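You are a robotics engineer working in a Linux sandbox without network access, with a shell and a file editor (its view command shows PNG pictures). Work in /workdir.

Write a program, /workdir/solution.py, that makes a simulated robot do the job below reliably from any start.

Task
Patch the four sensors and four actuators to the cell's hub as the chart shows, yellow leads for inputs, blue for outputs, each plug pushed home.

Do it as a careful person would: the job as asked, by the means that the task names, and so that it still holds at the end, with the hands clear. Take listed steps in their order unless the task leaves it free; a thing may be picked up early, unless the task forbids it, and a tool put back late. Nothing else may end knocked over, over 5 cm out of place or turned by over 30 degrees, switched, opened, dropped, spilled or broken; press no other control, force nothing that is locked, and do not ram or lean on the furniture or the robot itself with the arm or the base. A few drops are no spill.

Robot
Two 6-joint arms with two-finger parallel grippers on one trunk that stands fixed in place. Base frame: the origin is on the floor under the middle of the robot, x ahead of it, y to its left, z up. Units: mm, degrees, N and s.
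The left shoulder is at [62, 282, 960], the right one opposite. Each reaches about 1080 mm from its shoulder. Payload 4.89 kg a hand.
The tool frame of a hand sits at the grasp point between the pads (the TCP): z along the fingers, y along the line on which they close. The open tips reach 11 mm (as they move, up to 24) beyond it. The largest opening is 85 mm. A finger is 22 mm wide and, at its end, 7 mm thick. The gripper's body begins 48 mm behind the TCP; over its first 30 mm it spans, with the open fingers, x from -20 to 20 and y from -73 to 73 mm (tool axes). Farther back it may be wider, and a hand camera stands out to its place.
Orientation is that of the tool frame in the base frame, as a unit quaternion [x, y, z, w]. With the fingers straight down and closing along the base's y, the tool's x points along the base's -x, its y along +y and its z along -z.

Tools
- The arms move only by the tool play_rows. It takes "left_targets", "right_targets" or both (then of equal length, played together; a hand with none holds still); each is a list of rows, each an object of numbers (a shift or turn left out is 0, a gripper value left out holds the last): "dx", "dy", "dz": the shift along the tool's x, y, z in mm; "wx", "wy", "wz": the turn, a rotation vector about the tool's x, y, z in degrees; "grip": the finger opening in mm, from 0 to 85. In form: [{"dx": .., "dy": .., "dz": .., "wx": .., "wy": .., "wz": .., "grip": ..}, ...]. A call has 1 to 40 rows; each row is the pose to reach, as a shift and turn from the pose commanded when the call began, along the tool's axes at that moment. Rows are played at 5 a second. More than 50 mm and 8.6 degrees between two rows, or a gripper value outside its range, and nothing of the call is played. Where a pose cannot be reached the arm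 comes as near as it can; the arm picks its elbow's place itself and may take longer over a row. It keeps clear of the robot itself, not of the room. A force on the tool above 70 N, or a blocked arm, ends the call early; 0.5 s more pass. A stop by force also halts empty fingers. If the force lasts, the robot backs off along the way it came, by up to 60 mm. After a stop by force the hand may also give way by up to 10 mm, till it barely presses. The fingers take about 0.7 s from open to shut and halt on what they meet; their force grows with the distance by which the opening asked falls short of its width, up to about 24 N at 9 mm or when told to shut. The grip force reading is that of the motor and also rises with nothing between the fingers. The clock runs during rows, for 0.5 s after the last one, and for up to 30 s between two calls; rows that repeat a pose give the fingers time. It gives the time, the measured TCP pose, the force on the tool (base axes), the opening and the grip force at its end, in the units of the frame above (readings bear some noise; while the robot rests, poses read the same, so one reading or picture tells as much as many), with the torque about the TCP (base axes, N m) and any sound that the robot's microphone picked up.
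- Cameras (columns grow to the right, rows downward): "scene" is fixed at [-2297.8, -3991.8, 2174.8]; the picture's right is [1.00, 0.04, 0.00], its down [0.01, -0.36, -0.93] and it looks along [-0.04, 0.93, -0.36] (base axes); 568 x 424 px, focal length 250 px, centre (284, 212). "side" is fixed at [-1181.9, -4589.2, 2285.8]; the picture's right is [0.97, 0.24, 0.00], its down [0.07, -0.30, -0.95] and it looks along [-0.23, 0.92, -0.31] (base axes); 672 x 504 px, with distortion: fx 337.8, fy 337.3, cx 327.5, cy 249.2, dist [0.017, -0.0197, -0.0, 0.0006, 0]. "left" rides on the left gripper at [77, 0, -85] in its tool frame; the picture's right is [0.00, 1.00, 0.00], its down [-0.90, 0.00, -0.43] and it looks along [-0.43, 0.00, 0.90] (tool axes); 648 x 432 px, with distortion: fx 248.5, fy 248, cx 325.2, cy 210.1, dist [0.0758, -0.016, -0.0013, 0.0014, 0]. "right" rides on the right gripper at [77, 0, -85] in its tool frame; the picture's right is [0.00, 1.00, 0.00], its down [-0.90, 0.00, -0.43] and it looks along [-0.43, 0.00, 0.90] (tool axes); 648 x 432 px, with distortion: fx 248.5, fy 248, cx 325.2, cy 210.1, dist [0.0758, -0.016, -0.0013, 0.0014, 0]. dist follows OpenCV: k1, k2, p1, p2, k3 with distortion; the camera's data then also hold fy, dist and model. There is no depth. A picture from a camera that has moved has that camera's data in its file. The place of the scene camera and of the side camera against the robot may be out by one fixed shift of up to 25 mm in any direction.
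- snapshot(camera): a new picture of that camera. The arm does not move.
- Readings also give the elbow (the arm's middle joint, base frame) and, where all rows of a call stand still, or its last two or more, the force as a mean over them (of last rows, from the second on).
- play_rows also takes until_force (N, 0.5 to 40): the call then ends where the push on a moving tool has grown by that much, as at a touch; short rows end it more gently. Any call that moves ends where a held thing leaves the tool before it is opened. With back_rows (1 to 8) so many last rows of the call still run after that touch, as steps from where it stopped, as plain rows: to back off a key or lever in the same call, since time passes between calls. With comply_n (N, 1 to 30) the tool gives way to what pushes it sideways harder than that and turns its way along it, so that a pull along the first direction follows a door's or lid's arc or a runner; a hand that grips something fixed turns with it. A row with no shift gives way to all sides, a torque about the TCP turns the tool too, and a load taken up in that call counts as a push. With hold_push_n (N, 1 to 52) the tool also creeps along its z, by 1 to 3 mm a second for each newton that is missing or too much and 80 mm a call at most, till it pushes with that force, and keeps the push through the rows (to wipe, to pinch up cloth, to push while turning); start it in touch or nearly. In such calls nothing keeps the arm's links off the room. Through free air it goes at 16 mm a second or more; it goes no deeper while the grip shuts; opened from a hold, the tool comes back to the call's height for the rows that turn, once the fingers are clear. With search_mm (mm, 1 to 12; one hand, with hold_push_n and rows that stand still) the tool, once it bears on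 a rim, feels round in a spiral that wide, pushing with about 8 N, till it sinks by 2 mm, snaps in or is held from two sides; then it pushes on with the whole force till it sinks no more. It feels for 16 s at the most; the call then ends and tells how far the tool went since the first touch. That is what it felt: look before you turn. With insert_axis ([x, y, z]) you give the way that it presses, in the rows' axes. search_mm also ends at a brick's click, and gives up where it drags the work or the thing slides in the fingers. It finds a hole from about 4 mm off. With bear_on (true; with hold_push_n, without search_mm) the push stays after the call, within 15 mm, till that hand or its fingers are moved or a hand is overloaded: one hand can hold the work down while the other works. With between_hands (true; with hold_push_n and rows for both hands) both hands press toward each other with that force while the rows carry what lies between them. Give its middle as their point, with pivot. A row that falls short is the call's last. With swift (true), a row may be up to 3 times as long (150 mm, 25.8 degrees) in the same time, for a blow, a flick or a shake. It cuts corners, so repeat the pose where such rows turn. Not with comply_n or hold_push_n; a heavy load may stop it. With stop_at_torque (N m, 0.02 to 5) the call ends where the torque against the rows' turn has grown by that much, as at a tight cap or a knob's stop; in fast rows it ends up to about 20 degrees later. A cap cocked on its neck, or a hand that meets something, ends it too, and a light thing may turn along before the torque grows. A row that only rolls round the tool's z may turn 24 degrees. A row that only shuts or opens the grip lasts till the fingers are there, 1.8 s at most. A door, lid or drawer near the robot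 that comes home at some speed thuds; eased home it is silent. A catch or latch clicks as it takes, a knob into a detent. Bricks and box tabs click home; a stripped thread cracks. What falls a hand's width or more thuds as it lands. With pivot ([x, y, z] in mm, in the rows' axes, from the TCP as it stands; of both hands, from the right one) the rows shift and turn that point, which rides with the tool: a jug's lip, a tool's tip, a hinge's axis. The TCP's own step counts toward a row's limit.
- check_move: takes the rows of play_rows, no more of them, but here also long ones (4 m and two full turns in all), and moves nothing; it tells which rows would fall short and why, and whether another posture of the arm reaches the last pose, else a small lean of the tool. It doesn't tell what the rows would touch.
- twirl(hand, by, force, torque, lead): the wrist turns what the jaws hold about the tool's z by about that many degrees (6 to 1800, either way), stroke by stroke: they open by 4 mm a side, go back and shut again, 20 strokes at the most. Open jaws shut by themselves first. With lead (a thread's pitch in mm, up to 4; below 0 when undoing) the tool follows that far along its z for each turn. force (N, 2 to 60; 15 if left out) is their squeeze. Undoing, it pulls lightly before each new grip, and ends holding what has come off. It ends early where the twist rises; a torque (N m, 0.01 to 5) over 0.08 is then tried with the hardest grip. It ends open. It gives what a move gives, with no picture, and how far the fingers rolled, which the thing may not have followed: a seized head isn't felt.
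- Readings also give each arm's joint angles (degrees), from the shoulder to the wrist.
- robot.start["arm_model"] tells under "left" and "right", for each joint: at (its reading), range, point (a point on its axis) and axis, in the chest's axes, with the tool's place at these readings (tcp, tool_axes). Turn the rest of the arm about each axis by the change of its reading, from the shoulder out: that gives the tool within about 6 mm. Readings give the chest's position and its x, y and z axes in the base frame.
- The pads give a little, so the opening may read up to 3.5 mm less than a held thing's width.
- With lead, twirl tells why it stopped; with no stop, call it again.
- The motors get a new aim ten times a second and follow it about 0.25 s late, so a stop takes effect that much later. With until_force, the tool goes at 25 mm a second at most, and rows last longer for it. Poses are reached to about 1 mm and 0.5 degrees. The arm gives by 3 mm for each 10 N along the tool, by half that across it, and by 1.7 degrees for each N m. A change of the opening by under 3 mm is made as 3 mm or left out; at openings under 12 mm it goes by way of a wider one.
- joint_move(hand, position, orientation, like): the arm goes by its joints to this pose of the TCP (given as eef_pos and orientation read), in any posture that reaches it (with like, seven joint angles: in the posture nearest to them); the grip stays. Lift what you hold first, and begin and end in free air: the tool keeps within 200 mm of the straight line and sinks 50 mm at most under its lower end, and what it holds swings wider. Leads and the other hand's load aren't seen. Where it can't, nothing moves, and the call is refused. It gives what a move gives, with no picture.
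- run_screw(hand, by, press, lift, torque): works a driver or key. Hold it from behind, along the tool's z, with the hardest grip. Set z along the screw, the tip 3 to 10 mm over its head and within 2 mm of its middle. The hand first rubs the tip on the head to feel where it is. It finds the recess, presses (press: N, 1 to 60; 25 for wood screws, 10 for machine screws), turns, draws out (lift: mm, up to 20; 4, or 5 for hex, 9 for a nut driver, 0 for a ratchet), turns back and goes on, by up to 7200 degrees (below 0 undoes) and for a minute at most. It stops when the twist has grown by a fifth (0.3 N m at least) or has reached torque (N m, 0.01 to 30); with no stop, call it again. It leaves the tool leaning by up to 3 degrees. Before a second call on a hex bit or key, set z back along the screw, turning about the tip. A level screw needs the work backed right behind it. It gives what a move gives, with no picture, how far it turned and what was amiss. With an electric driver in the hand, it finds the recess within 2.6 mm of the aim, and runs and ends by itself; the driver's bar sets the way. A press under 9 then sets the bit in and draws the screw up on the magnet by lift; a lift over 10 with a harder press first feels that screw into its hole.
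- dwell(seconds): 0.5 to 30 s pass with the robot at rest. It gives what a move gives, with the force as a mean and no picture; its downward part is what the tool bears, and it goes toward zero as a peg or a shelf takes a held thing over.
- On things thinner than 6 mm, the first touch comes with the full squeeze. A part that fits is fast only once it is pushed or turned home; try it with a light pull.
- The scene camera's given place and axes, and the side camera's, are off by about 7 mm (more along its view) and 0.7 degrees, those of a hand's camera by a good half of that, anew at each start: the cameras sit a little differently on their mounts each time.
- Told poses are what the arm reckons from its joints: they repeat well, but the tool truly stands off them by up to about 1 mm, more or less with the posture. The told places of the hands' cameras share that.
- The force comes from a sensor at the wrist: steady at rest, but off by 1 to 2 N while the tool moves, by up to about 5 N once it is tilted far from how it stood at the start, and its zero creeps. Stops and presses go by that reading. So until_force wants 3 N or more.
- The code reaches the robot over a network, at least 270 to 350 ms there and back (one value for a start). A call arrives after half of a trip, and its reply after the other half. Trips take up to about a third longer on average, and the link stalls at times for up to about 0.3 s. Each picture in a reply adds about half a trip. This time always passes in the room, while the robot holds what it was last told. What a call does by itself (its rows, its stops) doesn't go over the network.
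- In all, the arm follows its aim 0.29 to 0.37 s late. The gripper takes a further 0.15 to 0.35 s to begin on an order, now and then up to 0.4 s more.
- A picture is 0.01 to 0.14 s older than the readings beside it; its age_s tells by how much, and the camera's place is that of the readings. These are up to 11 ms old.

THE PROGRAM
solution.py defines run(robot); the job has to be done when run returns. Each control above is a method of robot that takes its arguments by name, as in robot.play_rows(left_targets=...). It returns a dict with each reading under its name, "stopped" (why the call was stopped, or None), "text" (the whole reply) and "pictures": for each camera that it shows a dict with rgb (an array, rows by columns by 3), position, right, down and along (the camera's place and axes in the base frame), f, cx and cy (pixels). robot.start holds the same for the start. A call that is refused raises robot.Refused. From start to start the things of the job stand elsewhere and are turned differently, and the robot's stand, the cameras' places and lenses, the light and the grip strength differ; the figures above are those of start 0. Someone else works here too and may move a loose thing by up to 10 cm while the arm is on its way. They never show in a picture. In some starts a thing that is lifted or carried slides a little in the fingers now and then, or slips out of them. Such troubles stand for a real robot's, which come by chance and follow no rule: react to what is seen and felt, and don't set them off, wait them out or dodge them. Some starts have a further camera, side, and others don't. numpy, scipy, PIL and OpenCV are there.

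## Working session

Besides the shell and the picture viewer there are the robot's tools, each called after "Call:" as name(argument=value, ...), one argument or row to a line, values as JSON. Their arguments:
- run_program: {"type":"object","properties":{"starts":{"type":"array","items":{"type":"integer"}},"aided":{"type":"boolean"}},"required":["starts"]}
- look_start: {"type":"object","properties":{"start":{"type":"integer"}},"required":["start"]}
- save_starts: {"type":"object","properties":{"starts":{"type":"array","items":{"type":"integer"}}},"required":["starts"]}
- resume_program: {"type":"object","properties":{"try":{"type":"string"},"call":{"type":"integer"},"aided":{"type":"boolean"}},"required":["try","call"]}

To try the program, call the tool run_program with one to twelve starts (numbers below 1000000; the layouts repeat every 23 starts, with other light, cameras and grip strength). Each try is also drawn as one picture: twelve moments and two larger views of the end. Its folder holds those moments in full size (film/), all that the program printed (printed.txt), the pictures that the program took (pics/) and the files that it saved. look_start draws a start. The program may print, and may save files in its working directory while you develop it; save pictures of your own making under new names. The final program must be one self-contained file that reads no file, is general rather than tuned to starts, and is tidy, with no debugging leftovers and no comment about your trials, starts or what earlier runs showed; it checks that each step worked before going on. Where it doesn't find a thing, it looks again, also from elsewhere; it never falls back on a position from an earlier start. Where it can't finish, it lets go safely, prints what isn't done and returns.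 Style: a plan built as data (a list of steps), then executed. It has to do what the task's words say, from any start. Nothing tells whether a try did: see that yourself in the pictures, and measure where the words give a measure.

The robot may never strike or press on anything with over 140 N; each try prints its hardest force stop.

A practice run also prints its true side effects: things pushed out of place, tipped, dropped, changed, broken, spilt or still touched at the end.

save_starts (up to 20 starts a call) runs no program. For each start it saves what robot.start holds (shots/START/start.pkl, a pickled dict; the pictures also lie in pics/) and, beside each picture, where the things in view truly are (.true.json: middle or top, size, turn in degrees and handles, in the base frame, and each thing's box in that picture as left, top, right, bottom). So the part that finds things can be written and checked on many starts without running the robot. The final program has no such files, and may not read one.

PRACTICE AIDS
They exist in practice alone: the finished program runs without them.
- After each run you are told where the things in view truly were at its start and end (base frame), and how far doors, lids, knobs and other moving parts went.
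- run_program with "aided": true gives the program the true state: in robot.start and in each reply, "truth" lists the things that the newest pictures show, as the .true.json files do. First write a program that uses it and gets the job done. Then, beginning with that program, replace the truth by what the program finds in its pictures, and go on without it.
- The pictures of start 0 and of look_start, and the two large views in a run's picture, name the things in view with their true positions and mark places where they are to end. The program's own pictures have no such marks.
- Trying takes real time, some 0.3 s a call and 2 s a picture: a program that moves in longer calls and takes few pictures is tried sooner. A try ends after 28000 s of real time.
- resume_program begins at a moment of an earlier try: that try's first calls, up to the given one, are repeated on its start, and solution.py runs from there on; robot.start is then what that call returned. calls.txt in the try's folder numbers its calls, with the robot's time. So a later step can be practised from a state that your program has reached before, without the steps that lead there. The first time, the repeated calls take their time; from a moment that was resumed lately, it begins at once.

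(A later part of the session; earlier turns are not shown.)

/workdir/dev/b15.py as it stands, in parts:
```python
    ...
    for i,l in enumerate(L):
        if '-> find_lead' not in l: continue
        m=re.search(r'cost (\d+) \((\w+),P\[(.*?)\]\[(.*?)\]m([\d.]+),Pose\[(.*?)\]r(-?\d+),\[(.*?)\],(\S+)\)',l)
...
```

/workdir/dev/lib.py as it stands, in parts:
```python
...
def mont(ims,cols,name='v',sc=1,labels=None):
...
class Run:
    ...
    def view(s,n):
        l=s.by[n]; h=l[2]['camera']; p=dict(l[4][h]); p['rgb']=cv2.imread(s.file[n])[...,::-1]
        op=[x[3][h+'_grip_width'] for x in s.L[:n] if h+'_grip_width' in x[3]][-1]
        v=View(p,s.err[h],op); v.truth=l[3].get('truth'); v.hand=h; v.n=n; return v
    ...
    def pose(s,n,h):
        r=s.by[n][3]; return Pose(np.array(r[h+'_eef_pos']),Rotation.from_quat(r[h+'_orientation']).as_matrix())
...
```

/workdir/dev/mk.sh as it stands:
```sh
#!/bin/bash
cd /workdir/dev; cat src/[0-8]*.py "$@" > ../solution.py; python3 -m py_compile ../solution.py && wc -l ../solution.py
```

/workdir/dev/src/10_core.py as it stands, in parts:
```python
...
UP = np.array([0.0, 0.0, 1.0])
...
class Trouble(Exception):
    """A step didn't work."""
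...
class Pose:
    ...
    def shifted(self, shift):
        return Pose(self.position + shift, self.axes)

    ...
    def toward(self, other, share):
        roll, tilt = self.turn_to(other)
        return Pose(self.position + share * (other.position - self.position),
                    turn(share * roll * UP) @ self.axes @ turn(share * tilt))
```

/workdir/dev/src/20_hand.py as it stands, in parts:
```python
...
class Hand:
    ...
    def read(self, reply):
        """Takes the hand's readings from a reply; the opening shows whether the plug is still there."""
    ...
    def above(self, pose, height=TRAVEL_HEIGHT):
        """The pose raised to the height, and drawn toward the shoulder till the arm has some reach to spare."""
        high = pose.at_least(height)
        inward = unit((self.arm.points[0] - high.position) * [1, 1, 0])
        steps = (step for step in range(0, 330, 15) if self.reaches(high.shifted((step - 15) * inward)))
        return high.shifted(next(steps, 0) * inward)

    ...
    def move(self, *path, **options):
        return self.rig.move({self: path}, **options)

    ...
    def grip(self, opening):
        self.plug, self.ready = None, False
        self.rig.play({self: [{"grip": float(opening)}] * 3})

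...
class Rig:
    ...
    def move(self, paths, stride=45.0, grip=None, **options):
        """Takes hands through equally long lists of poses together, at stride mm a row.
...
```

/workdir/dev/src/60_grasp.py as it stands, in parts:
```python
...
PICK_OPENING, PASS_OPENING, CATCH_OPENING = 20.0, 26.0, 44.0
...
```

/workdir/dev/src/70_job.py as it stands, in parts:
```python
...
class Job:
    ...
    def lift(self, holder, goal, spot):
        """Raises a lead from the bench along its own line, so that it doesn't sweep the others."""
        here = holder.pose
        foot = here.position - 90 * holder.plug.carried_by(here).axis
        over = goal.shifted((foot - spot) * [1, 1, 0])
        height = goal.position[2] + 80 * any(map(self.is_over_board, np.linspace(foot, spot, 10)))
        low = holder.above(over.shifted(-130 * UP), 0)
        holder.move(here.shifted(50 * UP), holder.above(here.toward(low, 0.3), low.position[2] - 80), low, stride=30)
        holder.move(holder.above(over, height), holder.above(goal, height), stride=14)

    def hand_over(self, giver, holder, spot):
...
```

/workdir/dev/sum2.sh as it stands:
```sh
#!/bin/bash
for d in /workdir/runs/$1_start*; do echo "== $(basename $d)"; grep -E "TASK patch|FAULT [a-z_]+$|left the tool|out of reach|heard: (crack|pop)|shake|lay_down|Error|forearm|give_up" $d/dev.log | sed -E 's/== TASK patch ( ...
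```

Call:
run_program(
  starts=[126,130,117,122],
)

```text
start 126: the program ran to its end; ended at 1474 s after 696 calls; force stops 0; side effects: none; picture: runs/030_start126/film.png
truly, at the start (base frame, mm): yellow lead middle [910.0, 279.0, 746.0]; yellow plug middle [754.0, 273.0, 746.0], turned -90.0 degrees; yellow plug middle [1066.0, 295.0, 746.0], turned -87.0 degrees; yellow lead middle [880.0, 284.0, 743.0]; yellow plug middle [727.0, 315.0, 746.0], turned -99.0 degrees; yellow plug middle [1034.0, 256.0, 746.0], turned -97.0 degrees; yellow lead middle [824.0, 353.0, 743.0]; yellow plug middle [668.0, 364.0, 746.0], turned -94.0 degrees; yellow plug middle [981.0, 343.0, 746.0], turned -94.0 degrees; yellow lead middle [842.0, 451.0, 743.0]; yellow plug middle [688.0, 478.0, 746.0], turned -99.0 degrees; yellow plug middle [997.0, 426.0, 746.0], turned -99.0 degrees; blue lead middle [809.0, -174.0, 743.0]; blue plug middle [652.0, -171.0, 746.0], turned -91.0 degrees; blue plug middle [965.0, -179.0, 746.0], turned -92.0 degrees; blue lead middle [878.0, -233.0, 743.0]
truly, at the end (base frame, mm): yellow lead middle [797.0, 137.0, 847.0]; yellow plug middle [802.0, 80.0, 791.0], turned 40.0 degrees; yellow plug middle [728.0, 164.0, 791.0], turned -166.0 degrees; yellow lead middle [918.0, 124.0, 862.0]; yellow plug middle [924.0, 163.0, 791.0], turned 179.0 degrees; yellow plug middle [854.0, 80.0, 791.0], turned 148.0 degrees; yellow lead middle [827.0, 125.0, 861.0]; yellow plug middle [750.0, 80.0, 791.0], turned -42.0 degrees; yellow plug middle [858.0, 164.0, 791.0], turned 11.0 degrees; yellow lead middle [880.0, 138.0, 829.0]; yellow plug middle [794.0, 164.0, 791.0], turned 161.0 degrees; yellow plug middle [906.0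, 79.0, 791.0], turned 148.0 degrees; blue lead middle [886.0, 8.0, 860.0]; blue plug middle [923.0, -44.0, 791.0], turned 91.0 degrees; blue plug middle [802.0, 40.0, 791.0], turned -44.0 degrees; blue lead middle [803.0, 3.0, 854.0]
truly, parts that move: brown spares box lid flap turns from 90 (shut) to 0 (open) degrees: 0 at the start, 0 to 0 on the way, 0 at the end; brown spares box lid turns from 90 (shut) to 0 (open) degrees: 0 at the start, 0 to 0 on the way, 0 at the end; brown spares box right lid wing turns from 90 (shut) to 0 (open) degrees: 0 at the start, 0 to 0 on the way, 0 at the end; brown spares box left lid wing turns from 90 (shut) to 0 (open) degrees: 0 at the start, 0 to 0 on the way, 0 at the end; brown spares box back wall turns from 90 (shut) to 0 (open) degrees: -0 at the start, -0 to -0 on the way, -0 at the end; brown spares box right back ear turns from 90 (shut) to 0 (open) degrees: 0 at the start, 0 to 0 on the way, 0 at the end; brown spares box left back ear turns from 90 (shut) to 0 (open) degrees: 0 at the start, 0 to 0 on the way, 0 at the end
All eight leads are patched.
seated 16 t 1474.1 troubles 0

start 130: the program ran to its end; ended at 1650 s after 829 calls; force stops 0; side effects: none; picture: runs/030_start130/film.png
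truly, at the start (base frame, mm): yellow lead middle [828.0, 241.0, 743.0]; yellow plug middle [671.0, 236.0, 746.0], turned -88.0 degrees; yellow plug middle [984.0, 247.0, 746.0], turned -88.0 degrees; yellow lead middle [804.0, 277.0, 743.0]; yellow plug middle [647.0, 274.0, 746.0], turned -89.0 degrees; yellow plug middle [961.0, 281.0, 746.0], turned -89.0 degrees; yellow lead middle [837.0, 313.0, 743.0]; yellow plug middle [680.0, 316.0, 746.0], turned -91.0 degrees; yellow plug middle [994.0, 312.0, 746.0], turned -91.0 degrees; yellow lead middle [850.0, 345.0, 743.0]; yellow plug middle [693.0, 348.0, 746.0], turned -90.0 degrees; yellow plug middle [1007.0, 345.0, 746.0], turned -91.0 degrees; blue lead middle [801.0, -211.0, 743.0]; blue plug middle [645.0, -197.0, 746.0], turned -95.0 degrees; blue plug middle [957.0, -227.0, 746.0], turned -96.0 degrees; blue lead middle [810.0, -259.0, 743.0]
truly, at the end (base frame, mm): yellow lead middle [918.0, 65.0, 860.0]; yellow plug middle [923.0, 114.0, 791.0], turned 171.0 degrees; yellow plug middle [854.0, 30.0, 791.0], turned 142.0 degrees; yellow lead middle [806.0, 84.0, 832.0]; yellow plug middle [729.0, 113.0, 791.0], turned 104.0 degrees; yellow plug middle [802.0, 30.0, 791.0], turned -163.0 degrees; yellow lead middle [832.0, 57.0, 852.0]; yellow plug middle [750.0, 30.0, 791.0], turned -159.0 degrees; yellow plug middle [859.0, 114.0, 791.0], turned 129.0 degrees; yellow lead middle [881.0, 88.0, 831.0]; yellow plug middle [794.0, 114.0, 791.0], turned 160.0 degrees; yellow plug middle [906.0, 30.0, 791.0], turned 150.0 degrees; blue lead middle [890.0, -36.0, 852.0]; blue plug middle [924.0, -94.0, 791.0], turned -66.0 degrees; blue plug middle [802.0, -10.0, 791.0], turned 128.0 degrees; blue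 lead middle [800.0, -58.0, 864.0]
truly, parts that move: brown spares box lid flap turns from 90 (shut) to 0 (open) degrees: 0 at the start, 0 to 0 on the way, 0 at the end; brown spares box lid turns from 90 (shut) to 0 (open) degrees: 0 at the start, 0 to 0 on the way, 0 at the end; brown spares box right lid wing turns from 90 (shut) to 0 (open) degrees: 0 at the start, 0 to 0 on the way, 0 at the end; brown spares box left lid wing turns from 90 (shut) to 0 (open) degrees: 0 at the start, 0 to 0 on the way, 0 at the end; brown spares box right back ear turns from 90 (shut) to 0 (open) degrees: 0 at the start, 0 to 0 on the way, 0 at the end; brown spares box back wall turns from 90 (shut) to 0 (open) degrees: -0 at the start, -0 to -0 on the way, -0 at the end; brown spares box left back ear turns from 90 (shut) to 0 (open) degrees: 0 at the start, 0 to 0 on the way, 0 at the end
All eight leads are patched.
seated 16 t 1649.7 troubles 1

start 117: the program ran to its end; ended at 1814 s after 895 calls; force stops 0; side effects: none; picture: runs/030_start117/film.png
truly, at the start (base frame, mm): yellow lead middle [825.0, 235.0, 743.0]; yellow plug middle [668.0, 236.0, 746.0], turned -90.0 degrees; yellow plug middle [982.0, 236.0, 746.0], turned -90.0 degrees; yellow lead middle [791.0, 275.0, 743.0]; yellow plug middle [634.0, 274.0, 746.0], turned -89.0 degrees; yellow plug middle [947.0, 278.0, 746.0], turned -89.0 degrees; yellow lead middle [835.0, 313.0, 743.0]; yellow plug middle [678.0, 317.0, 746.0], turned -91.0 degrees; yellow plug middle [992.0, 311.0, 746.0], turned -91.0 degrees; yellow lead middle [812.0, 399.0, 743.0]; yellow plug middle [661.0, 358.0, 746.0], turned -74.0 degrees; yellow plug middle [963.0, 442.0, 746.0], turned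 -74.0 degrees; blue lead middle [895.0, -198.0, 743.0]; blue plug middle [739.0, -215.0, 746.0], turned -84.0 degrees; blue plug middle [1049.0, -170.0, 746.0], turned -74.0 degrees; blue lead middle [825.0, -227.0, 743.0]
truly, at the end (base frame, mm): yellow lead middle [915.0, 70.0, 862.0]; yellow plug middle [923.0, 114.0, 791.0], turned 147.0 degrees; yellow plug middle [854.0, 30.0, 791.0], turned 174.0 degrees; yellow lead middle [878.0, 86.0, 809.0]; yellow plug middle [794.0, 114.0, 791.0], turned 171.0 degrees; yellow plug middle [906.0, 30.0, 791.0], turned 152.0 degrees; yellow lead middle [831.0, 56.0, 854.0]; yellow plug middle [750.0, 29.0, 791.0], turned -175.0 degrees; yellow plug middle [859.0, 114.0, 791.0], turned 145.0 degrees; yellow lead middle [796.0, 88.0, 840.0]; yellow plug middle [729.0, 114.0, 791.0], turned 172.0 degrees; yellow plug middle [802.0, 29.0, 791.0], turned -169.0 degrees; blue lead middle [805.0, -56.0, 861.0]; blue plug middle [793.0, -95.0, 791.0], turned -36.0 degrees; blue plug middle [750.0, -10.0, 791.0], turned 69.0 degrees; blue lead middle [881.0, -41.0, 859.0]
truly, parts that move: brown spares box lid flap turns from 90 (shut) to 0 (open) degrees: 0 at the start, 0 to 0 on the way, 0 at the end; brown spares box right lid wing turns from 90 (shut) to 0 (open) degrees: 0 at the start, 0 to 0 on the way, 0 at the end; brown spares box lid turns from 90 (shut) to 0 (open) degrees: 0 at the start, 0 to 0 on the way, 0 at the end; brown spares box left lid wing turns from 90 (shut) to 0 (open) degrees: 0 at the start, 0 to 0 on the way, 0 at the end; brown spares box back wall turns from 90 (shut) to 0 (open) degrees: -0 at the start, -0 to -0 on the way, -0 at the end; brown spares box right back ear turns from 90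 (shut) to 0 (open) degrees: 0 at the start, 0 to 0 on the way, 0 at the end; brown spares box left back ear turns from 90 (shut) to 0 (open) degrees: 0 at the start, 0 to 0 on the way, 0 at the end
All eight leads are patched.
seated 16 t 1814.2 troubles 1

start 122: the program ran to its end; ended at 1473 s after 705 calls; force stops 0; side effects: none; picture: runs/030_start122/film.png
truly, at the start (base frame, mm): yellow lead middle [809.0, 179.0, 743.0]; yellow plug middle [652.0, 180.0, 746.0], turned -90.0 degrees; yellow plug middle [966.0, 179.0, 746.0], turned -90.0 degrees; yellow lead middle [810.0, 228.0, 743.0]; yellow plug middle [653.0, 229.0, 746.0], turned -90.0 degrees; yellow plug middle [967.0, 229.0, 746.0], turned -90.0 degrees; yellow lead middle [793.0, 264.0, 743.0]; yellow plug middle [636.0, 261.0, 746.0], turned -89.0 degrees; yellow plug middle [949.0, 269.0, 746.0], turned -89.0 degrees; yellow lead middle [799.0, 317.0, 743.0]; yellow plug middle [643.0, 306.0, 746.0], turned -85.0 degrees; yellow plug middle [955.0, 331.0, 746.0], turned -85.0 degrees; blue lead middle [894.0, -301.0, 743.0]; blue plug middle [739.0, -275.0, 746.0], turned -100.0 degrees; blue plug middle [1048.0, -329.0, 746.0], turned -100.0 degrees; blue lead middle [785.0, -314.0, 743.0]
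truly, at the end (base frame, mm): yellow lead middle [918.0, 14.0, 860.0]; yellow plug middle [923.0, 63.0, 791.0], turned 173.0 degrees; yellow plug middle [854.0, -20.0, 791.0], turned 142.0 degrees; yellow lead middle [834.0, 8.0, 842.0]; yellow plug middle [858.0, 64.0, 791.0], turned -45.0 degrees; yellow plug middle [750.0, -20.0, 791.0], turned 7.0 degrees; yellow lead middle [796.0, 51.0, 832.0]; yellow plug middle [802.0, -20.0, 791.0], turned 0.0 degrees; yellow plug middle [729.0, 63.0, 791.0], turned -77.0 degrees; yellow lead middle [883.0, 37.0, 819.0]; yellow plug middle [794.0, 64.0, 791.0], turned 156.0 degrees; yellow plug middle [906.0, -20.0, 791.0], turned 146.0 degrees; blue lead middle [805.0, -99.0, 860.0]; blue plug middle [794.0, -144.0, 791.0], turned -104.0 degrees; blue plug middle [750.0, -60.0, 791.0], turned 150.0 degrees; blue lead middle [818.0, -116.0, 812.0]
truly, parts that move: brown spares box lid flap turns from 90 (shut) to 0 (open) degrees: 0 at the start, 0 to 0 on the way, 0 at the end; brown spares box lid turns from 90 (shut) to 0 (open) degrees: 0 at the start, 0 to 0 on the way, 0 at the end; brown spares box right lid wing turns from 90 (shut) to 0 (open) degrees: 0 at the start, 0 to 0 on the way, 0 at the end; brown spares box left lid wing turns from 90 (shut) to 0 (open) degrees: 0 at the start, 0 to 0 on the way, 0 at the end; brown spares box back wall turns from 90 (shut) to 0 (open) degrees: -0 at the start, -0 to -0 on the way, -0 at the end; brown spares box right back ear turns from 90 (shut) to 0 (open) degrees: 0 at the start, 0 to 0 on the way, 0 at the end; brown spares box left back ear turns from 90 (shut) to 0 (open) degrees: 0 at the start, 0 to 0 on the way, 0 at the end
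All eight leads are patched.
seated 16 t 1472.6 troubles 0
```

```bash
cd /workdir/dev; for s in 126 130 117 122; do echo "=== $s"; grep -E "draw_clear|== TASK .* False|-> find_lead" ../runs/030_start$s/dev.log | sed -E 's/== TASK patch //; s/False [^:]*: //; s/draw_clear \(cost.*/DRAW/; s/,Pose.*,/ /; s/-> find_lead//; s/\]\[.*\]m/] m/' | cut -c1-100 | grep -A1 -E "DRAW| to " | grep -v '^--' | head -30; done
```

```text
=== 126
[232 474] DRAW
[241 501]    cost 6 (left,P[662.3 281.5 746.1] m0.10 13.00)
[415 855] DRAW
[424 884]    cost 8 (left,P[620.  242.6 746.1] m0.10 13.00)
=== 130
[428 860] DRAW
[437 888]    cost 6 (right,P[ 662.3 -210.1  746.4] m0.09 13.00)
[536 1084] PROXIMITY to IN 4 the plug no longer lies where it was seen
[585 1167]    cost 48 (left,P[1023.4  324.4  746.1] m0.11 3.40)
[694 1369] DRAW
[703 1396]    cost 6 (right,P[ 655.2 -199.7  746.4] m0.09 13.00)
[762 1498] DRAW
[771 1524]    cost 5 (right,P[ 643.8 -202.7  746.4] m0.08 13.00)
=== 117
[302 618] DRAW
[311 644]    cost 44 (right,P[ 694.6 -210.1  747.5] m0.12 13.00)
[313 650] BELT MOTOR to OUT 2 the plug no longer lies where it was seen
[362 737]    cost 54 (right,P[ 694.  -210.2  747.5] m0.14 13.00)
[534 1084] DRAW
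[543 1110]    cost 6 (right,P[ 643.6 -204.7  747.5] m0.09 13.00)
[760 1531] DRAW
[769 1558]    cost 6 (right,P[ 657.  -189.6  747.5] m0.09 13.00)
[828 1658] DRAW
[837 1686]    cost 6 (right,P[ 641.7 -201.2  747.5] m0.09 13.00)
=== 122
[435 898] DRAW
[444 925]    cost 27 (right,P[ 956.5 -329.5  746.2] m0.11 13.00)
[636 1314] DRAW
[645 1341]    cost 7 (right,P[ 647.3 -237.7  746.2] m0.10 13.00)
```

```bash
cd /workdir/dev; cp -r src src_030; cat faults.py f1.py; cat sum2.sh; awk 'length>120{print FILENAME": "FNR}' src/*.py; python3 -m pyflakes --version 2>/dev/null
```

```text
_F = {'lead': -1, 'done': set()}
def _drop(hand):
    _log('FAULT drop', hand.name)
    hand.rig.play({hand: [{'grip': 30.0}] * 4}); hand.rig.wait(1.0); hand.rig.play({hand: [{'grip': 0.0}] * 4})
def _once(k):
    if FAULTS.get(_F['lead']) == k and _F['lead'] not in _F['done']:
        _F['done'].add(_F['lead']); _log('FAULT', k); return True
def _hook(name, before=None, after=None):
    f = getattr(Job, name)
    def g(self, *a):
        if before: before(self, *a)
        r = f(self, *a)
        if after: after(self, *a)
        return r
    setattr(Job, name, g)
def _b_unplug(j, jacks): _F['lead'] = 2 * (int(jacks[0][-1]) - 1) + (jacks[0][0] == 'O')
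def _a_hang(j, holder, spot):
    if _F['lead'] in _F['done']: return
    if holder.holds_flat() and _once('drop_flat'): _drop(holder)
    elif not holder.holds_flat() and _once('drop_upright'): _drop(holder)
    elif not holder.holds_flat() and _once('lay'): j.lay_down(); raise Trouble('laid')
    elif not holder.holds_flat() and _once('lay_across'): j.lay_down(); raise Trouble('laid')
def _b_hang(j, holder, spot):
    if len(j.holders()) == 2 and _once('drop_handover'): _drop(holder); raise Trouble('dropped')
def _b_plug(j, jack):
    h = j.hand_for(jack); port = jack.startswith(('IN', 'OUT'))
    if port and _once('port_slid'): h.ready = False
    if port and _once('port_drop'): _drop(h)
    if port and _once('dev_drop_early'): _drop(j.rig.other(h))
    if port and _once('both_drop'): _drop(h); _drop(j.rig.other(h))
    if not port and _once('dev_slid'): h.ready = False
    if not port and _once('dev_drop'): _drop(h)
_hook('unplug', before=_b_unplug); _hook('hang', before=_b_hang, after=_a_hang); _hook('plug_in', before=_b_plug)
FAULTS={0:'lay_across',1:'drop_handover',2:'port_drop',3:'both_drop',4:'dev_drop_early',5:'port_drop',6:'port_slid',7:'drop_upright'}
#!/bin/bash
for d in /workdir/runs/$1_start*; do echo "== $(basename $d)"; grep -E "TASK patch|FAULT [a-z_]+$|left the tool|out of reach|heard: (crack|pop)|shake|lay_down|Error|forearm|give_up" $d/dev.log | sed -E 's/== TASK patch (.*) False [^:]*: /FAIL /; s/== TASK patch //; s/; the commanded pose.*//; s/ +/ /g' | cut -c1-${2:-110} | awk '{k=$0; sub(/^\[[0-9 ]*\]/,"",k); if(k!=p)printf "%s%s\n", (c?" x"c+1"\n":""), $0; if(k==p)c++; else c=0; p=k}'; done
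```

```bash
cd /workdir/dev; echo "FAULTS={0:'drop_flat',1:'drop_upright',2:'drop_handover',3:'port_drop',4:'drop_upright',5:'drop_flat',6:'dev_drop',7:'drop_handover'}" > f1.py; ./mk.sh devlog.py faults.py f1.py
```

```text
1609 ../solution.py
```

Call:
run_program(
  starts=[112,115,119,124],
)

```text
start 112: the program ran to its end; ended at 1784 s after 821 calls; force stops 0; side effects: none; picture: runs/031_start112/film.png
truly, at the start (base frame, mm): yellow lead middle [791.0, 276.0, 743.0]; yellow plug middle [634.0, 276.0, 746.0], turned -89.0 degrees; yellow plug middle [947.0, 279.0, 746.0], turned -89.0 degrees; yellow lead middle [853.0, 299.0, 743.0]; yellow plug middle [696.0, 311.0, 746.0], turned -94.0 degrees; yellow plug middle [1009.0, 288.0, 746.0], turned -94.0 degrees; yellow lead middle [895.0, 405.0, 743.0]; yellow plug middle [752.0, 346.0, 746.0], turned -65.0 degrees; yellow plug middle [1047.0, 414.0, 746.0], turned -104.0 degrees; yellow lead middle [830.0, 416.0, 744.0]; yellow plug middle [694.0, 409.0, 746.0], turned -55.0 degrees; yellow plug middle [928.0, 314.0, 746.0], turned -154.0 degrees; blue lead middle [892.0, -207.0, 743.0]; blue plug middle [737.0, -185.0, 746.0], turned -100.0 degrees; blue plug middle [1046.0, -234.0, 746.0], turned -104.0 degrees; blue lead middle [774.0, -255.0, 745.0]
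truly, at the end (base frame, mm): yellow lead middle [807.0, 136.0, 836.0]; yellow plug middle [729.0, 164.0, 791.0], turned -111.0 degrees; yellow plug middle [802.0, 80.0, 791.0], turned 66.0 degrees; yellow lead middle [915.0, 124.0, 865.0]; yellow plug middle [924.0, 164.0, 791.0], turned -165.0 degrees; yellow plug middle [854.0, 80.0, 791.0], turned 139.0 degrees; yellow lead middle [824.0, 87.0, 829.0]; yellow plug middle [858.0, 163.0, 791.0], turned 103.0 degrees; yellow plug middle [750.0, 80.0, 791.0], turned 31.0 degrees; yellow lead middle [881.0, 136.0, 816.0]; yellow plug middle [793.0, 164.0, 791.0], turned 147.0 degrees; yellow plug middle [906.0, 80.0, 791.0], turned 156.0 degrees; blue lead middle [884.0, 3.0, 831.0]; blue plug middle [924.0, -44.0, 791.0], turned 0.0 degrees; blue plug middle [802.0, 40.0, 791.0], turned -44.0 degrees; blue lead middle [814.0, -15.0, 812.0]
truly, parts that move: brown spares box lid turns from 90 (shut) to 0 (open) degrees: 0 at the start, 0 to 0 on the way, 0 at the end; brown spares box lid flap turns from 90 (shut) to 0 (open) degrees: 0 at the start, 0 to 0 on the way, 0 at the end; brown spares box right lid wing turns from 90 (shut) to 0 (open) degrees: 0 at the start, 0 to 0 on the way, 0 at the end; brown spares box left lid wing turns from 90 (shut) to 0 (open) degrees: 0 at the start, 0 to 0 on the way, 0 at the end; brown spares box back wall turns from 90 (shut) to 0 (open) degrees: -0 at the start, -0 to -0 on the way, -0 at the end; brown spares box right back ear turns from 90 (shut) to 0 (open) degrees: 0 at the start, 0 to 0 on the way, 0 at the end; brown spares box left back ear turns from 90 (shut) to 0 (open) degrees: 0 at the start, 0 to 0 on the way, 0 at the end
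All eight leads are patched.
seated 16 t 1783.7 troubles 9

start 115: the program ran to its end; ended at 1620 s after 754 calls; force stops 0; side effects: none; picture: runs/031_start115/film.png
truly, at the start (base frame, mm): yellow lead middle [809.0, 137.0, 743.0]; yellow plug middle [653.0, 137.0, 746.0], turned -89.0 degrees; yellow plug middle [966.0, 129.0, 746.0], turned -93.0 degrees; yellow lead middle [880.0, 202.0, 743.0]; yellow plug middle [723.0, 197.0, 746.0], turned -91.0 degrees; yellow plug middle [1036.0, 207.0, 746.0], turned -91.0 degrees; yellow lead middle [735.0, 188.0, 745.0]; yellow plug middle [641.0, 213.0, 747.0], turned -75.0 degrees; yellow plug middle [665.0, 150.0, 746.0], turned 78.0 degrees; yellow lead middle [802.0, 302.0, 743.0]; yellow plug middle [647.0, 327.0, 746.0], turned -99.0 degrees; yellow plug middle [957.0, 279.0, 746.0], turned -99.0 degrees; blue lead middle [799.0, -318.0, 743.0]; blue plug middle [643.0, -323.0, 746.0], turned -88.0 degrees; blue plug middle [956.0, -315.0, 746.0], turned -88.0 degrees; blue lead middle [793.0, -350.0, 743.0]
truly, at the end (base frame, mm): yellow lead middle [913.0, -32.0, 865.0]; yellow plug middle [924.0, 14.0, 791.0], turned 172.0 degrees; yellow plug middle [854.0, -71.0, 791.0], turned 144.0 degrees; yellow lead middle [877.0, -14.0, 808.0]; yellow plug middle [794.0, 14.0, 791.0], turned -179.0 degrees; yellow plug middle [906.0, -70.0, 791.0], turned 150.0 degrees; yellow lead middle [790.0, -10.0, 861.0]; yellow plug middle [802.0, -70.0, 791.0], turned 39.0 degrees; yellow plug middle [729.0, 13.0, 791.0], turned -77.0 degrees; yellow lead middle [822.0, -62.0, 827.0]; yellow plug middle [750.0, -70.0, 791.0], turned 177.0 degrees; yellow plug middle [859.0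, 14.0, 791.0], turned -21.0 degrees; blue lead middle [807.0, -191.0, 831.0]; blue plug middle [729.0, -196.0, 792.0], turned -4.0 degrees; blue plug middle [854.0, -111.0, 791.0], turned -19.0 degrees; blue lead middle [923.0, -164.0, 838.0]
truly, parts that move: brown spares box lid turns from 90 (shut) to 0 (open) degrees: 0 at the start, 0 to 0 on the way, 0 at the end; brown spares box lid flap turns from 90 (shut) to 0 (open) degrees: 0 at the start, 0 to 0 on the way, -0 at the end; brown spares box right lid wing turns from 90 (shut) to 0 (open) degrees: 0 at the start, 0 to 0 on the way, -0 at the end; brown spares box left lid wing turns from 90 (shut) to 0 (open) degrees: 0 at the start, 0 to 0 on the way, -0 at the end; brown spares box back wall turns from 90 (shut) to 0 (open) degrees: -0 at the start, -0 to -0 on the way, 0 at the end; brown spares box right back ear turns from 90 (shut) to 0 (open) degrees: 0 at the start, 0 to 0 on the way, 0 at the end; brown spares box left back ear turns from 90 (shut) to 0 (open) degrees: 0 at the start, 0 to 0 on the way, 0 at the end
All eight leads are patched.
seated 16 t 1619.4 troubles 8

start 119: the program ran to its end; ended at 1671 s after 785 calls; force stops 8, the hardest at 87 N; side effects: none; picture: runs/031_start119/film.png
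truly, at the start (base frame, mm): yellow lead middle [794.0, 236.0, 743.0]; yellow plug middle [637.0, 240.0, 746.0], turned -91.0 degrees; yellow plug middle [951.0, 233.0, 746.0], turned -91.0 degrees; yellow lead middle [810.0, 278.0, 743.0]; yellow plug middle [653.0, 279.0, 746.0], turned -90.0 degrees; yellow plug middle [967.0, 279.0, 746.0], turned -90.0 degrees; yellow lead middle [784.0, 316.0, 743.0]; yellow plug middle [628.0, 323.0, 746.0], turned -92.0 degrees; yellow plug middle [941.0, 311.0, 746.0], turned -92.0 degrees; yellow lead middle [899.0, 396.0, 743.0]; yellow plug middle [743.0, 408.0, 746.0], turned -94.0 degrees; yellow plug middle [1056.0, 386.0, 746.0], turned -94.0 degrees; blue lead middle [817.0, -220.0, 743.0]; blue plug middle [661.0, -220.0, 746.0], turned -90.0 degrees; blue plug middle [974.0, -221.0, 746.0], turned -90.0 degrees; blue lead middle [829.0, -262.0, 743.0]
truly, at the end (base frame, mm): yellow lead middle [909.0, 70.0, 866.0]; yellow plug middle [923.0, 114.0, 791.0], turned 167.0 degrees; yellow plug middle [854.0, 30.0, 791.0], turned 150.0 degrees; yellow lead middle [798.0, 98.0, 845.0]; yellow plug middle [802.0, 29.0, 791.0], turned -5.0 degrees; yellow plug middle [729.0, 114.0, 791.0], turned 10.0 degrees; yellow lead middle [881.0, 90.0, 831.0]; yellow plug middle [794.0, 114.0, 791.0], turned 164.0 degrees; yellow plug middle [906.0, 30.0, 791.0], turned 147.0 degrees; blue lead middle [887.0, -47.0, 857.0]; blue plug middle [923.0, -95.0, 791.0], turned -15.0 degrees; blue plug middle [802.0, -10.0, 791.0], turned 46.0 degrees; blue lead middle [800.0, -21.0, 829.0]; blue plug middle [750.0, -10.0, 791.0], turned -125.0 degrees; blue plug middle [793.0, -95.0, 792.0], turned 168.0 degrees; blue lead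 middle [924.0, -62.0, 835.0]
truly, parts that move: brown spares box lid flap turns from 90 (shut) to 0 (open) degrees: 0 at the start, 0 to 0 on the way, 0 at the end; brown spares box lid turns from 90 (shut) to 0 (open) degrees: 0 at the start, 0 to 0 on the way, 0 at the end; brown spares box right lid wing turns from 90 (shut) to 0 (open) degrees: 0 at the start, 0 to 0 on the way, 0 at the end; brown spares box left lid wing turns from 90 (shut) to 0 (open) degrees: 0 at the start, 0 to 0 on the way, 0 at the end; brown spares box back wall turns from 90 (shut) to 0 (open) degrees: -0 at the start, -0 to -0 on the way, -0 at the end; brown spares box right back ear turns from 90 (shut) to 0 (open) degrees: 0 at the start, 0 to 0 on the way, 0 at the end; brown spares box left back ear turns from 90 (shut) to 0 (open) degrees: 0 at the start, 0 to 0 on the way, 0 at the end; brown spares box left side turns from 90 (shut) to 0 (open) degrees: -0 at the start, -0 to -0 on the way, -0 at the end
Not done: no plug is home in PROXIMITY, IN 4.
seated 14 t 1670.5 troubles 20

start 124: the program ran to its end; ended at 1461 s after 708 calls; force stops 0; side effects: none; picture: runs/031_start124/film.png
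truly, at the start (base frame, mm): yellow lead middle [798.0, 231.0, 743.0]; yellow plug middle [642.0, 244.0, 746.0], turned -94.0 degrees; yellow plug middle [954.0, 221.0, 746.0], turned -94.0 degrees; yellow lead middle [825.0, 272.0, 743.0]; yellow plug middle [669.0, 282.0, 746.0], turned -93.0 degrees; yellow plug middle [982.0, 264.0, 746.0], turned -93.0 degrees; yellow lead middle [781.0, 290.0, 746.0]; yellow plug middle [626.0, 310.0, 746.0], turned 86.0 degrees; yellow plug middle [931.0, 246.0, 746.0], turned 69.0 degrees; yellow lead middle [874.0, 346.0, 743.0]; yellow plug middle [721.0, 382.0, 746.0], turned -102.0 degrees; yellow plug middle [1024.0, 301.0, 746.0], turned -112.0 degrees; blue lead middle [822.0, -218.0, 743.0]; blue plug middle [665.0, -222.0, 746.0], turned -89.0 degrees; blue plug middle [978.0, -214.0, 746.0], turned -87.0 degrees; blue lead middle [810.0, -257.0, 745.0]
truly, at the end (base frame, mm): yellow lead middle [829.0, 58.0, 855.0]; yellow plug middle [858.0, 114.0, 791.0], turned 172.0 degrees; yellow plug middle [750.0, 30.0, 791.0], turned 138.0 degrees; yellow lead middle [913.0, 73.0, 867.0]; yellow plug middle [924.0, 114.0, 791.0], turned -174.0 degrees; yellow plug middle [854.0, 30.0, 791.0], turned 141.0 degrees; yellow lead middle [788.0, 93.0, 860.0]; yellow plug middle [729.0, 114.0, 791.0], turned 83.0 degrees; yellow plug middle [802.0, 30.0, 791.0], turned -48.0 degrees; yellow lead middle [881.0, 87.0, 827.0]; yellow plug middle [794.0, 114.0, 791.0], turned 162.0 degrees; yellow plug middle [906.0, 30.0, 791.0], turned 145.0 degrees; blue lead middle [923.0, -60.0, 809.0]; blue plug middle [859.0, -94.0, 791.0], turned 6.0 degrees; blue plug middle [906.0, -10.0, 791.0], turned 26.0 degrees; blue lead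 middle [763.0, -65.0, 853.0]
truly, parts that move: brown spares box lid flap turns from 90 (shut) to 0 (open) degrees: 0 at the start, 0 to 0 on the way, 0 at the end; brown spares box lid turns from 90 (shut) to 0 (open) degrees: 0 at the start, 0 to 0 on the way, 0 at the end; brown spares box left lid wing turns from 90 (shut) to 0 (open) degrees: 0 at the start, 0 to 0 on the way, 0 at the end; brown spares box right lid wing turns from 90 (shut) to 0 (open) degrees: 0 at the start, 0 to 0 on the way, 0 at the end; brown spares box back wall turns from 90 (shut) to 0 (open) degrees: -0 at the start, -0 to -0 on the way, -0 at the end; brown spares box right back ear turns from 90 (shut) to 0 (open) degrees: 0 at the start, 0 to 0 on the way, 0 at the end; brown spares box left back ear turns from 90 (shut) to 0 (open) degrees: 0 at the start, 0 to 0 on the way, 0 at the end
All eight leads are patched.
seated 16 t 1460.4 troubles 8
```

```bash
cd /workdir/dev; for s in 112 115 119 124; do echo "=== $s"; grep -E "draw_clear|== TASK .* False|FAULT [a-z_]+$|lay_down" ../runs/031_start$s/dev.log | sed -E 's/== TASK patch //; s/False [^:]*: //; s/draw_clear \(cost.*/DRAW/' | cut -c1-100 | head -32; done
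```

```text
=== 112
[41 85] FAULT drop_flat
[48 101] DOOR SWITCH to IN 1 the lead slipped out of the fingers
[130 279] FAULT drop_upright
[137 292] BUZZER to OUT 1 the lead slipped out of the fingers
[216 461] FAULT drop_handover
[219 468] LIGHT BARRIER to IN 2 dropped
[305 638] FAULT port_drop
[308 645] BELT MOTOR to OUT 2 the plug didn't go home in OUT 2
[357 756] lay_down ()
[362 774] BELT MOTOR to OUT 2 no plug hung still where it could be taken
[459 981] FAULT drop_upright
[466 994] PRESSURE to IN 3 the lead slipped out of the fingers
[535 1156] FAULT drop_flat
[542 1170] BEACON to OUT 3 the lead slipped out of the fingers
[647 1403] FAULT dev_drop
[650 1410] PROXIMITY to IN 4 the plug didn't go home in PROXIMITY
[749 1628] FAULT drop_handover
[752 1635] GRIPPER VALVE to OUT 4 dropped
=== 115
[41 81] FAULT drop_flat
[48 95] DOOR SWITCH to IN 1 the lead slipped out of the fingers
[130 270] FAULT drop_upright
[137 283] BUZZER to OUT 1 the lead slipped out of the fingers
[216 449] FAULT drop_handover
[219 456] LIGHT BARRIER to IN 2 dropped
[305 626] FAULT port_drop
[308 634] BELT MOTOR to OUT 2 the plug didn't go home in OUT 2
[397 832] FAULT drop_upright
[404 845] PRESSURE to IN 3 the lead slipped out of the fingers
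[473 1008] FAULT drop_flat
[480 1022] BEACON to OUT 3 the lead slipped out of the fingers
[625 1336] FAULT dev_drop
[628 1342] PROXIMITY to IN 4 the plug didn't go home in PROXIMITY
[696 1492] FAULT drop_handover
[699 1498] GRIPPER VALVE to OUT 4 dropped
=== 119
[41 76] FAULT drop_flat
[48 90] DOOR SWITCH to IN 1 the lead slipped out of the fingers
[130 265] FAULT drop_upright
[137 277] BUZZER to OUT 1 the lead slipped out of the fingers
[216 444] FAULT drop_handover
[219 450] LIGHT BARRIER to IN 2 dropped
[305 616] FAULT port_drop
[308 624] BELT MOTOR to OUT 2 the plug didn't go home in OUT 2
[397 813] FAULT drop_upright
[404 825] PRESSURE to IN 3 the lead slipped out of the fingers
[473 983] FAULT drop_flat
[480 997] BEACON to OUT 3 the lead slipped out of the fingers
[556 1160] PROXIMITY to IN 4 a move was stopped: stopped in row 5 (left hand): the force on the tool
[557 1162] PROXIMITY to IN 4 a move was stopped: stopped in row 3 (left hand): the force on the tool
[558 1164] PROXIMITY to IN 4 a move was stopped: stopped in row 3 (left hand): the force on the tool
[559 1167] PROXIMITY to IN 4 a move was stopped: stopped in row 3 (left hand): the force on the tool
[560 1169] PROXIMITY to IN 4 a move was stopped: stopped in row 3 (left hand): the force on the tool
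[561 1171] PROXIMITY to IN 4 a move was stopped: stopped in row 3 (left hand): the force on the tool
[562 1173] PROXIMITY to IN 4 a move was stopped: stopped in row 3 (left hand): the force on the tool
[573 1200] PROXIMITY to IN 4 the fingers didn't get the lead
[622 1291] DRAW
[651 1371] PROXIMITY to IN 4 a move was stopped: stopped in row 9 (left hand): the force on the tool
[666 1411] PROXIMITY to IN 4 a move was stopped: stopped in row 35 (left hand): the held thing left 
[681 1448] PROXIMITY to IN 4 a move was stopped: stopped in row 19 (left hand): the held thing left 
[692 1476] PROXIMITY to IN 4 a move was stopped: stopped in row 25 (left hand): the held thing left 
[704 1499] GRIPPER VALVE to OUT 4 the fingers didn't get the lead
[726 1546] FAULT drop_handover
[729 1552] GRIPPER VALVE to OUT 4 dropped
=== 124
[41 76] FAULT drop_flat
[48 90] DOOR SWITCH to IN 1 the lead slipped out of the fingers
[130 258] FAULT drop_upright
[137 270] BUZZER to OUT 1 the lead slipped out of the fingers
[216 432] FAULT drop_handover
[219 439] LIGHT BARRIER to IN 2 dropped
[305 603] FAULT port_drop
[308 610] BELT MOTOR to OUT 2 the plug didn't go home in OUT 2
[380 766] FAULT drop_upright
[387 780] PRESSURE to IN 3 the lead slipped out of the fingers
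[468 960] FAULT drop_flat
[475 974] BEACON to OUT 3 the lead slipped out of the fingers
[579 1186] FAULT dev_drop
[582 1192] PROXIMITY to IN 4 the plug didn't go home in PROXIMITY
[651 1342] FAULT drop_handover
[654 1348] GRIPPER VALVE to OUT 4 dropped
```

```bash
cd /workdir/dev; awk -F'[][ ]' '$2>=545 && $2<=705' ../runs/031_start119/dev.log | grep -vE "find_plugs|== TASK|unrest|TROUBLE|find_lead \(" | sed -E 's/play_rows \[[^]]*\] //; s/the force on the tool/FORCE/' | cut -c1-330; cat > v1.py <<'E'
from lib import *
R=Run('031_start119'); print(R.boards['left'].position,[n for n in R.file if 545<n<700])
E
python3 v1.py
```

```text
[549 1142]   -> find_lead cost 34 (left,P[734.1 229.5 761.3][-47.  69. -55.]m0.14,Pose[731.6 233.2 781. ]r-56,[ 0.3 -0.5 -0.8],13.00)
[555 1157] hang (left,[721.1 289.9 850. ])
[556 1160]     stopped in row 5 (left hand): FORCE passed its limit at 86 N (the readings are from after the stop) stops so far: 1, the hardest at 86 N ('left', [729.3, 232.5, 810.2], [-2.0, 1.3, -30.4], 2.7)
[556 1160] hang (left,[721.1 289.9 850. ])
[557 1162]     stopped in row 3 (left hand): FORCE passed its limit at 85 N (the readings are from after the stop) stops so far: 2, the hardest at 86 N ('left', [725.4, 232.5, 811.1], [1.3, 0.9, -30.9], 2.7)
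[557 1162] hang (left,[721.1 289.9 850. ])
[558 1164]     stopped in row 3 (left hand): FORCE passed its limit at 85 N (the readings are from after the stop) stops so far: 3, the hardest at 86 N ('left', [721.1, 233.5, 811.2], [4.9, -1.5, -29.5], 2.3)
[558 1164] hang (left,[721.1 289.9 850. ])
[559 1167]     stopped in row 3 (left hand): FORCE passed its limit at 87 N (the readings are from after the stop) stops so far: 4, the hardest at 87 N ('left', [718.5, 235.6, 810.2], [0.6, 5.2, -33.9], 2.3)
[559 1167] hang (left,[721.1 289.9 850. ])
[560 1169]     stopped in row 3 (left hand): FORCE passed its limit at 87 N (the readings are from after the stop) stops so far: 5, the hardest at 87 N ('left', [715.4, 237.8, 809.7], [3.6, 3.1, -32.0], 2.3)
[560 1169] hang (left,[721.1 289.9 850. ])
[561 1171]     stopped in row 3 (left hand): FORCE passed its limit at 87 N (the readings are from after the stop) stops so far: 6, the hardest at 87 N ('left', [713.9, 239.5, 808.2], [4.8, 0.3, -33.3], 0.8)
[562 1173]     stopped in row 3 (left hand): FORCE passed its limit at 80 N (the readings are from after the stop) stops so far: 7, the hardest at 87 N ('left', [712.8, 238.9, 826.3], [-0.6, -0.9, 3.1], 39.5)
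[566 1180]   -> find_lead cost 42 (left,P[721.8 251.3 745.7][96. 28.  0.]m0.10,Pose[691.3 241.5 763.6]r-160,[ 0.  0. -1.],3.40)
[622 1291]   -> find_lead cost 52 (left,P[632.1 308.9 739.2][-100.   -0.   -0.]m0.00,Pose[683.1 311.7 763.1]r-90,[-0.  -0.1 -1. ],0.00)
[622 1291] draw_clear (cost 52 (left,P[632.1 308.9 739.2][-100.   -0.   -0.]m0.00,Pose[683.1 311.7 763.1]r-90,[-0.  -0.1 -1. ],0.00))
[625 1305]     stopped in row 6 (left hand): FORCE changed by as much as was asked; the commanded pose now lies on the row's line, as far along as the tool got stops so far: 7, the hardest at 87 N ('left', [682.9, 311.4, 767.7], [-1.5, -0.8, 3.3], 0.0)
[626 1308]     None stops so far: 7, the hardest at 87 N ('left', [727.9, 323.7, 767.5], [-2.7, -1.6, 3.6], 0.0)
[643 1341]   -> find_lead cost 42 (left,P[802.6 323.6 745.7][100.  -6.   0.]m0.09,Pose[770.9 327.4 763.6]r168,[ 0.  0. -1.],3.40)
[649 1360] hang (left,[721.1 289.9 850. ])
[651 1371]     stopped in row 9 (left hand): FORCE passed its limit at 76 N (the readings are from after the stop) heard: thud, thud | stops so far: 8, the hardest at 87 N ('left', [680.8, 392.3, 1053.3], [0.0, -0.3, 0.0], 0.0)
[659 1386]   -> find_lead cost 20 (left,P[842.7 414.9 745.7][ 84. -54.   0.]m0.10,Pose[842.7 414.9 764.7]r147,[ 0.  0. -1.],13.00)
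[665 1404] hang (left,[721.1 289.9 850. ])
[666 1411]     stopped in row 35 (left hand): the held thing left the tool heard: thud, thud | stops so far: 8, the hardest at 87 N ('left', [771.2, 524.0, 1005.6], [-0.7, -1.2, 0.1], 0.0)
[674 1425]   -> find_lead cost 19 (left,P[845.4 439.1 745.7][ 58. -81.   0.]m0.11,Pose[845.4 439.1 764.7]r125,[ 0.  0. -1.],13.00)
[680 1444] hang (left,[721.1 289.9 850. ])
[681 1448]     stopped in row 19 (left hand): the held thing left the tool stops so far: 8, the hardest at 87 N ('left', [818.5, 510.6, 955.5], [-0.9, -1.1, 0.7], 0.0)
[685 1453]   -> find_lead cost 18 (left,P[743.1 419.8 745.7][  -0. -100.   -0.]m0.15,Pose[743.1 419.8 764.7]r90,[ 0.  0. -1.],13.00)
[691 1470] hang (left,[721.1 289.9 850. ])
[692 1476]     stopped in row 25 (left hand): the held thing left the tool heard: thud | stops so far: 8, the hardest at 87 N ('left', [743.6, 553.8, 997.7], [-0.9, -1.3, 0.3], 0.0)
[692 1476] give_up ((IN 4,PROXIMITY))
[697 1485]   -> find_lead cost 7 (right,P[ 752.1 -326.1  745.7][-100.    9.    0.]m0.10,Pose[ 752.1 -326.1  764.7]r-5,[ 0.  0. -1.],13.00)
[702 1496]     stopped in row 4 (right hand): FORCE changed by as much as was asked; the commanded pose now lies on the row's line, as far along as the tool got stops so far: 8, the hardest at 87 N ('right', [752.9, -325.9, 775.8], [-0.5, 1.3, 3.5], 20.5)
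[824.51   8.53 778.25] [547, 549, 551, 564, 566, 568, 575, 577, 579, 581, 583, 585, 587, 589, 591, 593, 595, 597, 600, 602, 604, 606, 608, 610, 612, 614, 616, 618, 620, 622, 629, 631, 633, 635, 637, 639, 641, 643, 645, 653, 655, 657, 659, 661, 668, 670, 672, 674, 676, 683, 685, 687, 695, 697, 699]
```

```bash
cd /workdir/dev; cat > v1.py <<'E'
from lib import *
R=Run('031_start119')
ns=(547,551,564,645,653,661)
mont([R.view(n).rgb for n in ns],2,labels=ns,sc=0.9)
print(R.by[651][3]['stopped']); print(R.by[666][3]['stopped'])
for n in (649,650,651,665,666,680,681,691,692): print(n,R.pose(n,'left').position,round(R.pose(n,'left').roll),R.by[n][3]['left_grip_width'],R.by[n][3]['left_joint angles'])
E
python3 v1.py
```

```text
stopped in row 9 (left hand): the force on the tool passed its limit at 76 N (the readings are from after the stop); the commanded pose is now the measured one
stopped in row 35 (left hand): the held thing left the tool; the commanded pose is now the measured one
649 [771.7 328.3 763.6] 168 2.7 [-3.3, 45.8, 0.0, 83.8, 129.2, 90.3, 164.4]
650 [681.9 403.3 981.9] -90 2.7 [-11.0, 19.2, 0.0, 91.3, 110.5, 89.7, -101.3]
651 [ 680.8  392.3 1053.3] -91 0.0 [-10.7, 16.9, 0.0, 83.1, 98.7, 87.9, -101.3]
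665 [842.4 414.6 764.5] 147 12.9 [-9.5, 53.0, 0.0, 69.3, 122.3, 89.9, 137.1]
666 [ 771.2  524.  1005.6] -74 0.0 [-19.0, 31.6, 0.0, 69.4, 100.7, 90.0, -93.1]
680 [845.6 439.3 765. ] 126 12.9 [-11.2, 53.4, 0.0, 68.4, 121.7, 90.2, 114.4]
681 [818.5 510.6 955.5] 18 0.0 [-17.0, 39.4, 0.0, 64.0, 103.6, 89.5, 1.3]
691 [743.1 419.6 764. ] 90 12.9 [-11.4, 42.1, 0.0, 91.3, 133.4, 89.7, 78.4]
692 [743.6 553.8 997.7] -64 0.0 [-22.1, 28.4, 0.0, 75.5, 104.1, 90.3, -85.6]
```

View /workdir/view/v.png

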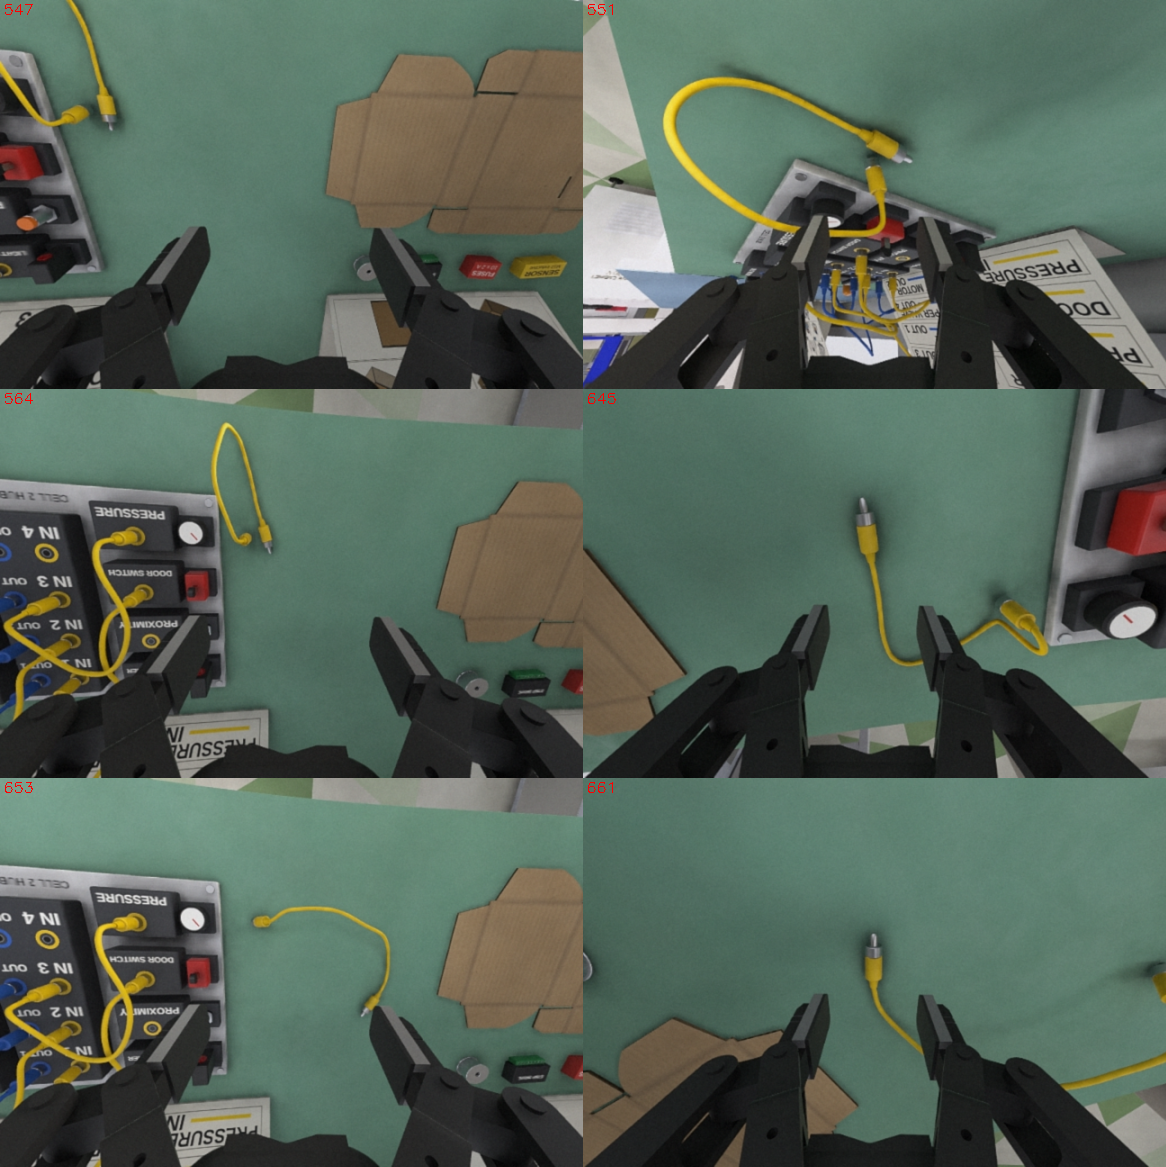

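```bash
cd /workdir/dev; python3 - <<'E'
p='src/70_job.py'; s=open(p).read()
def rep(a,b):
    global s
    assert s.count(a)==1,a
    s=s.replace(a,b)
rep('''        holder.move(here.shifted(50 * UP), holder.above(here.toward(low, 0.3), low.position[2] - 80), low, stride=30)
        holder.move(holder.above(over, height), holder.above(goal, height), stride=14)
''','''        if not holder.move(here.shifted(50 * UP), holder.above(here.toward(low, 0.3), low.position[2] - 80), low,
                           holder.above(over, height), holder.above(goal, height), stride=20, until_force=15):
            holder.move(here.shifted(10 * UP), stride=25)
            holder.grip(PICK_OPENING)
            raise Trouble("the lead is caught on something")
''')
open(p,'w').write(s)
E
./mk.sh devlog.py
```

```text
1577 ../solution.py
```

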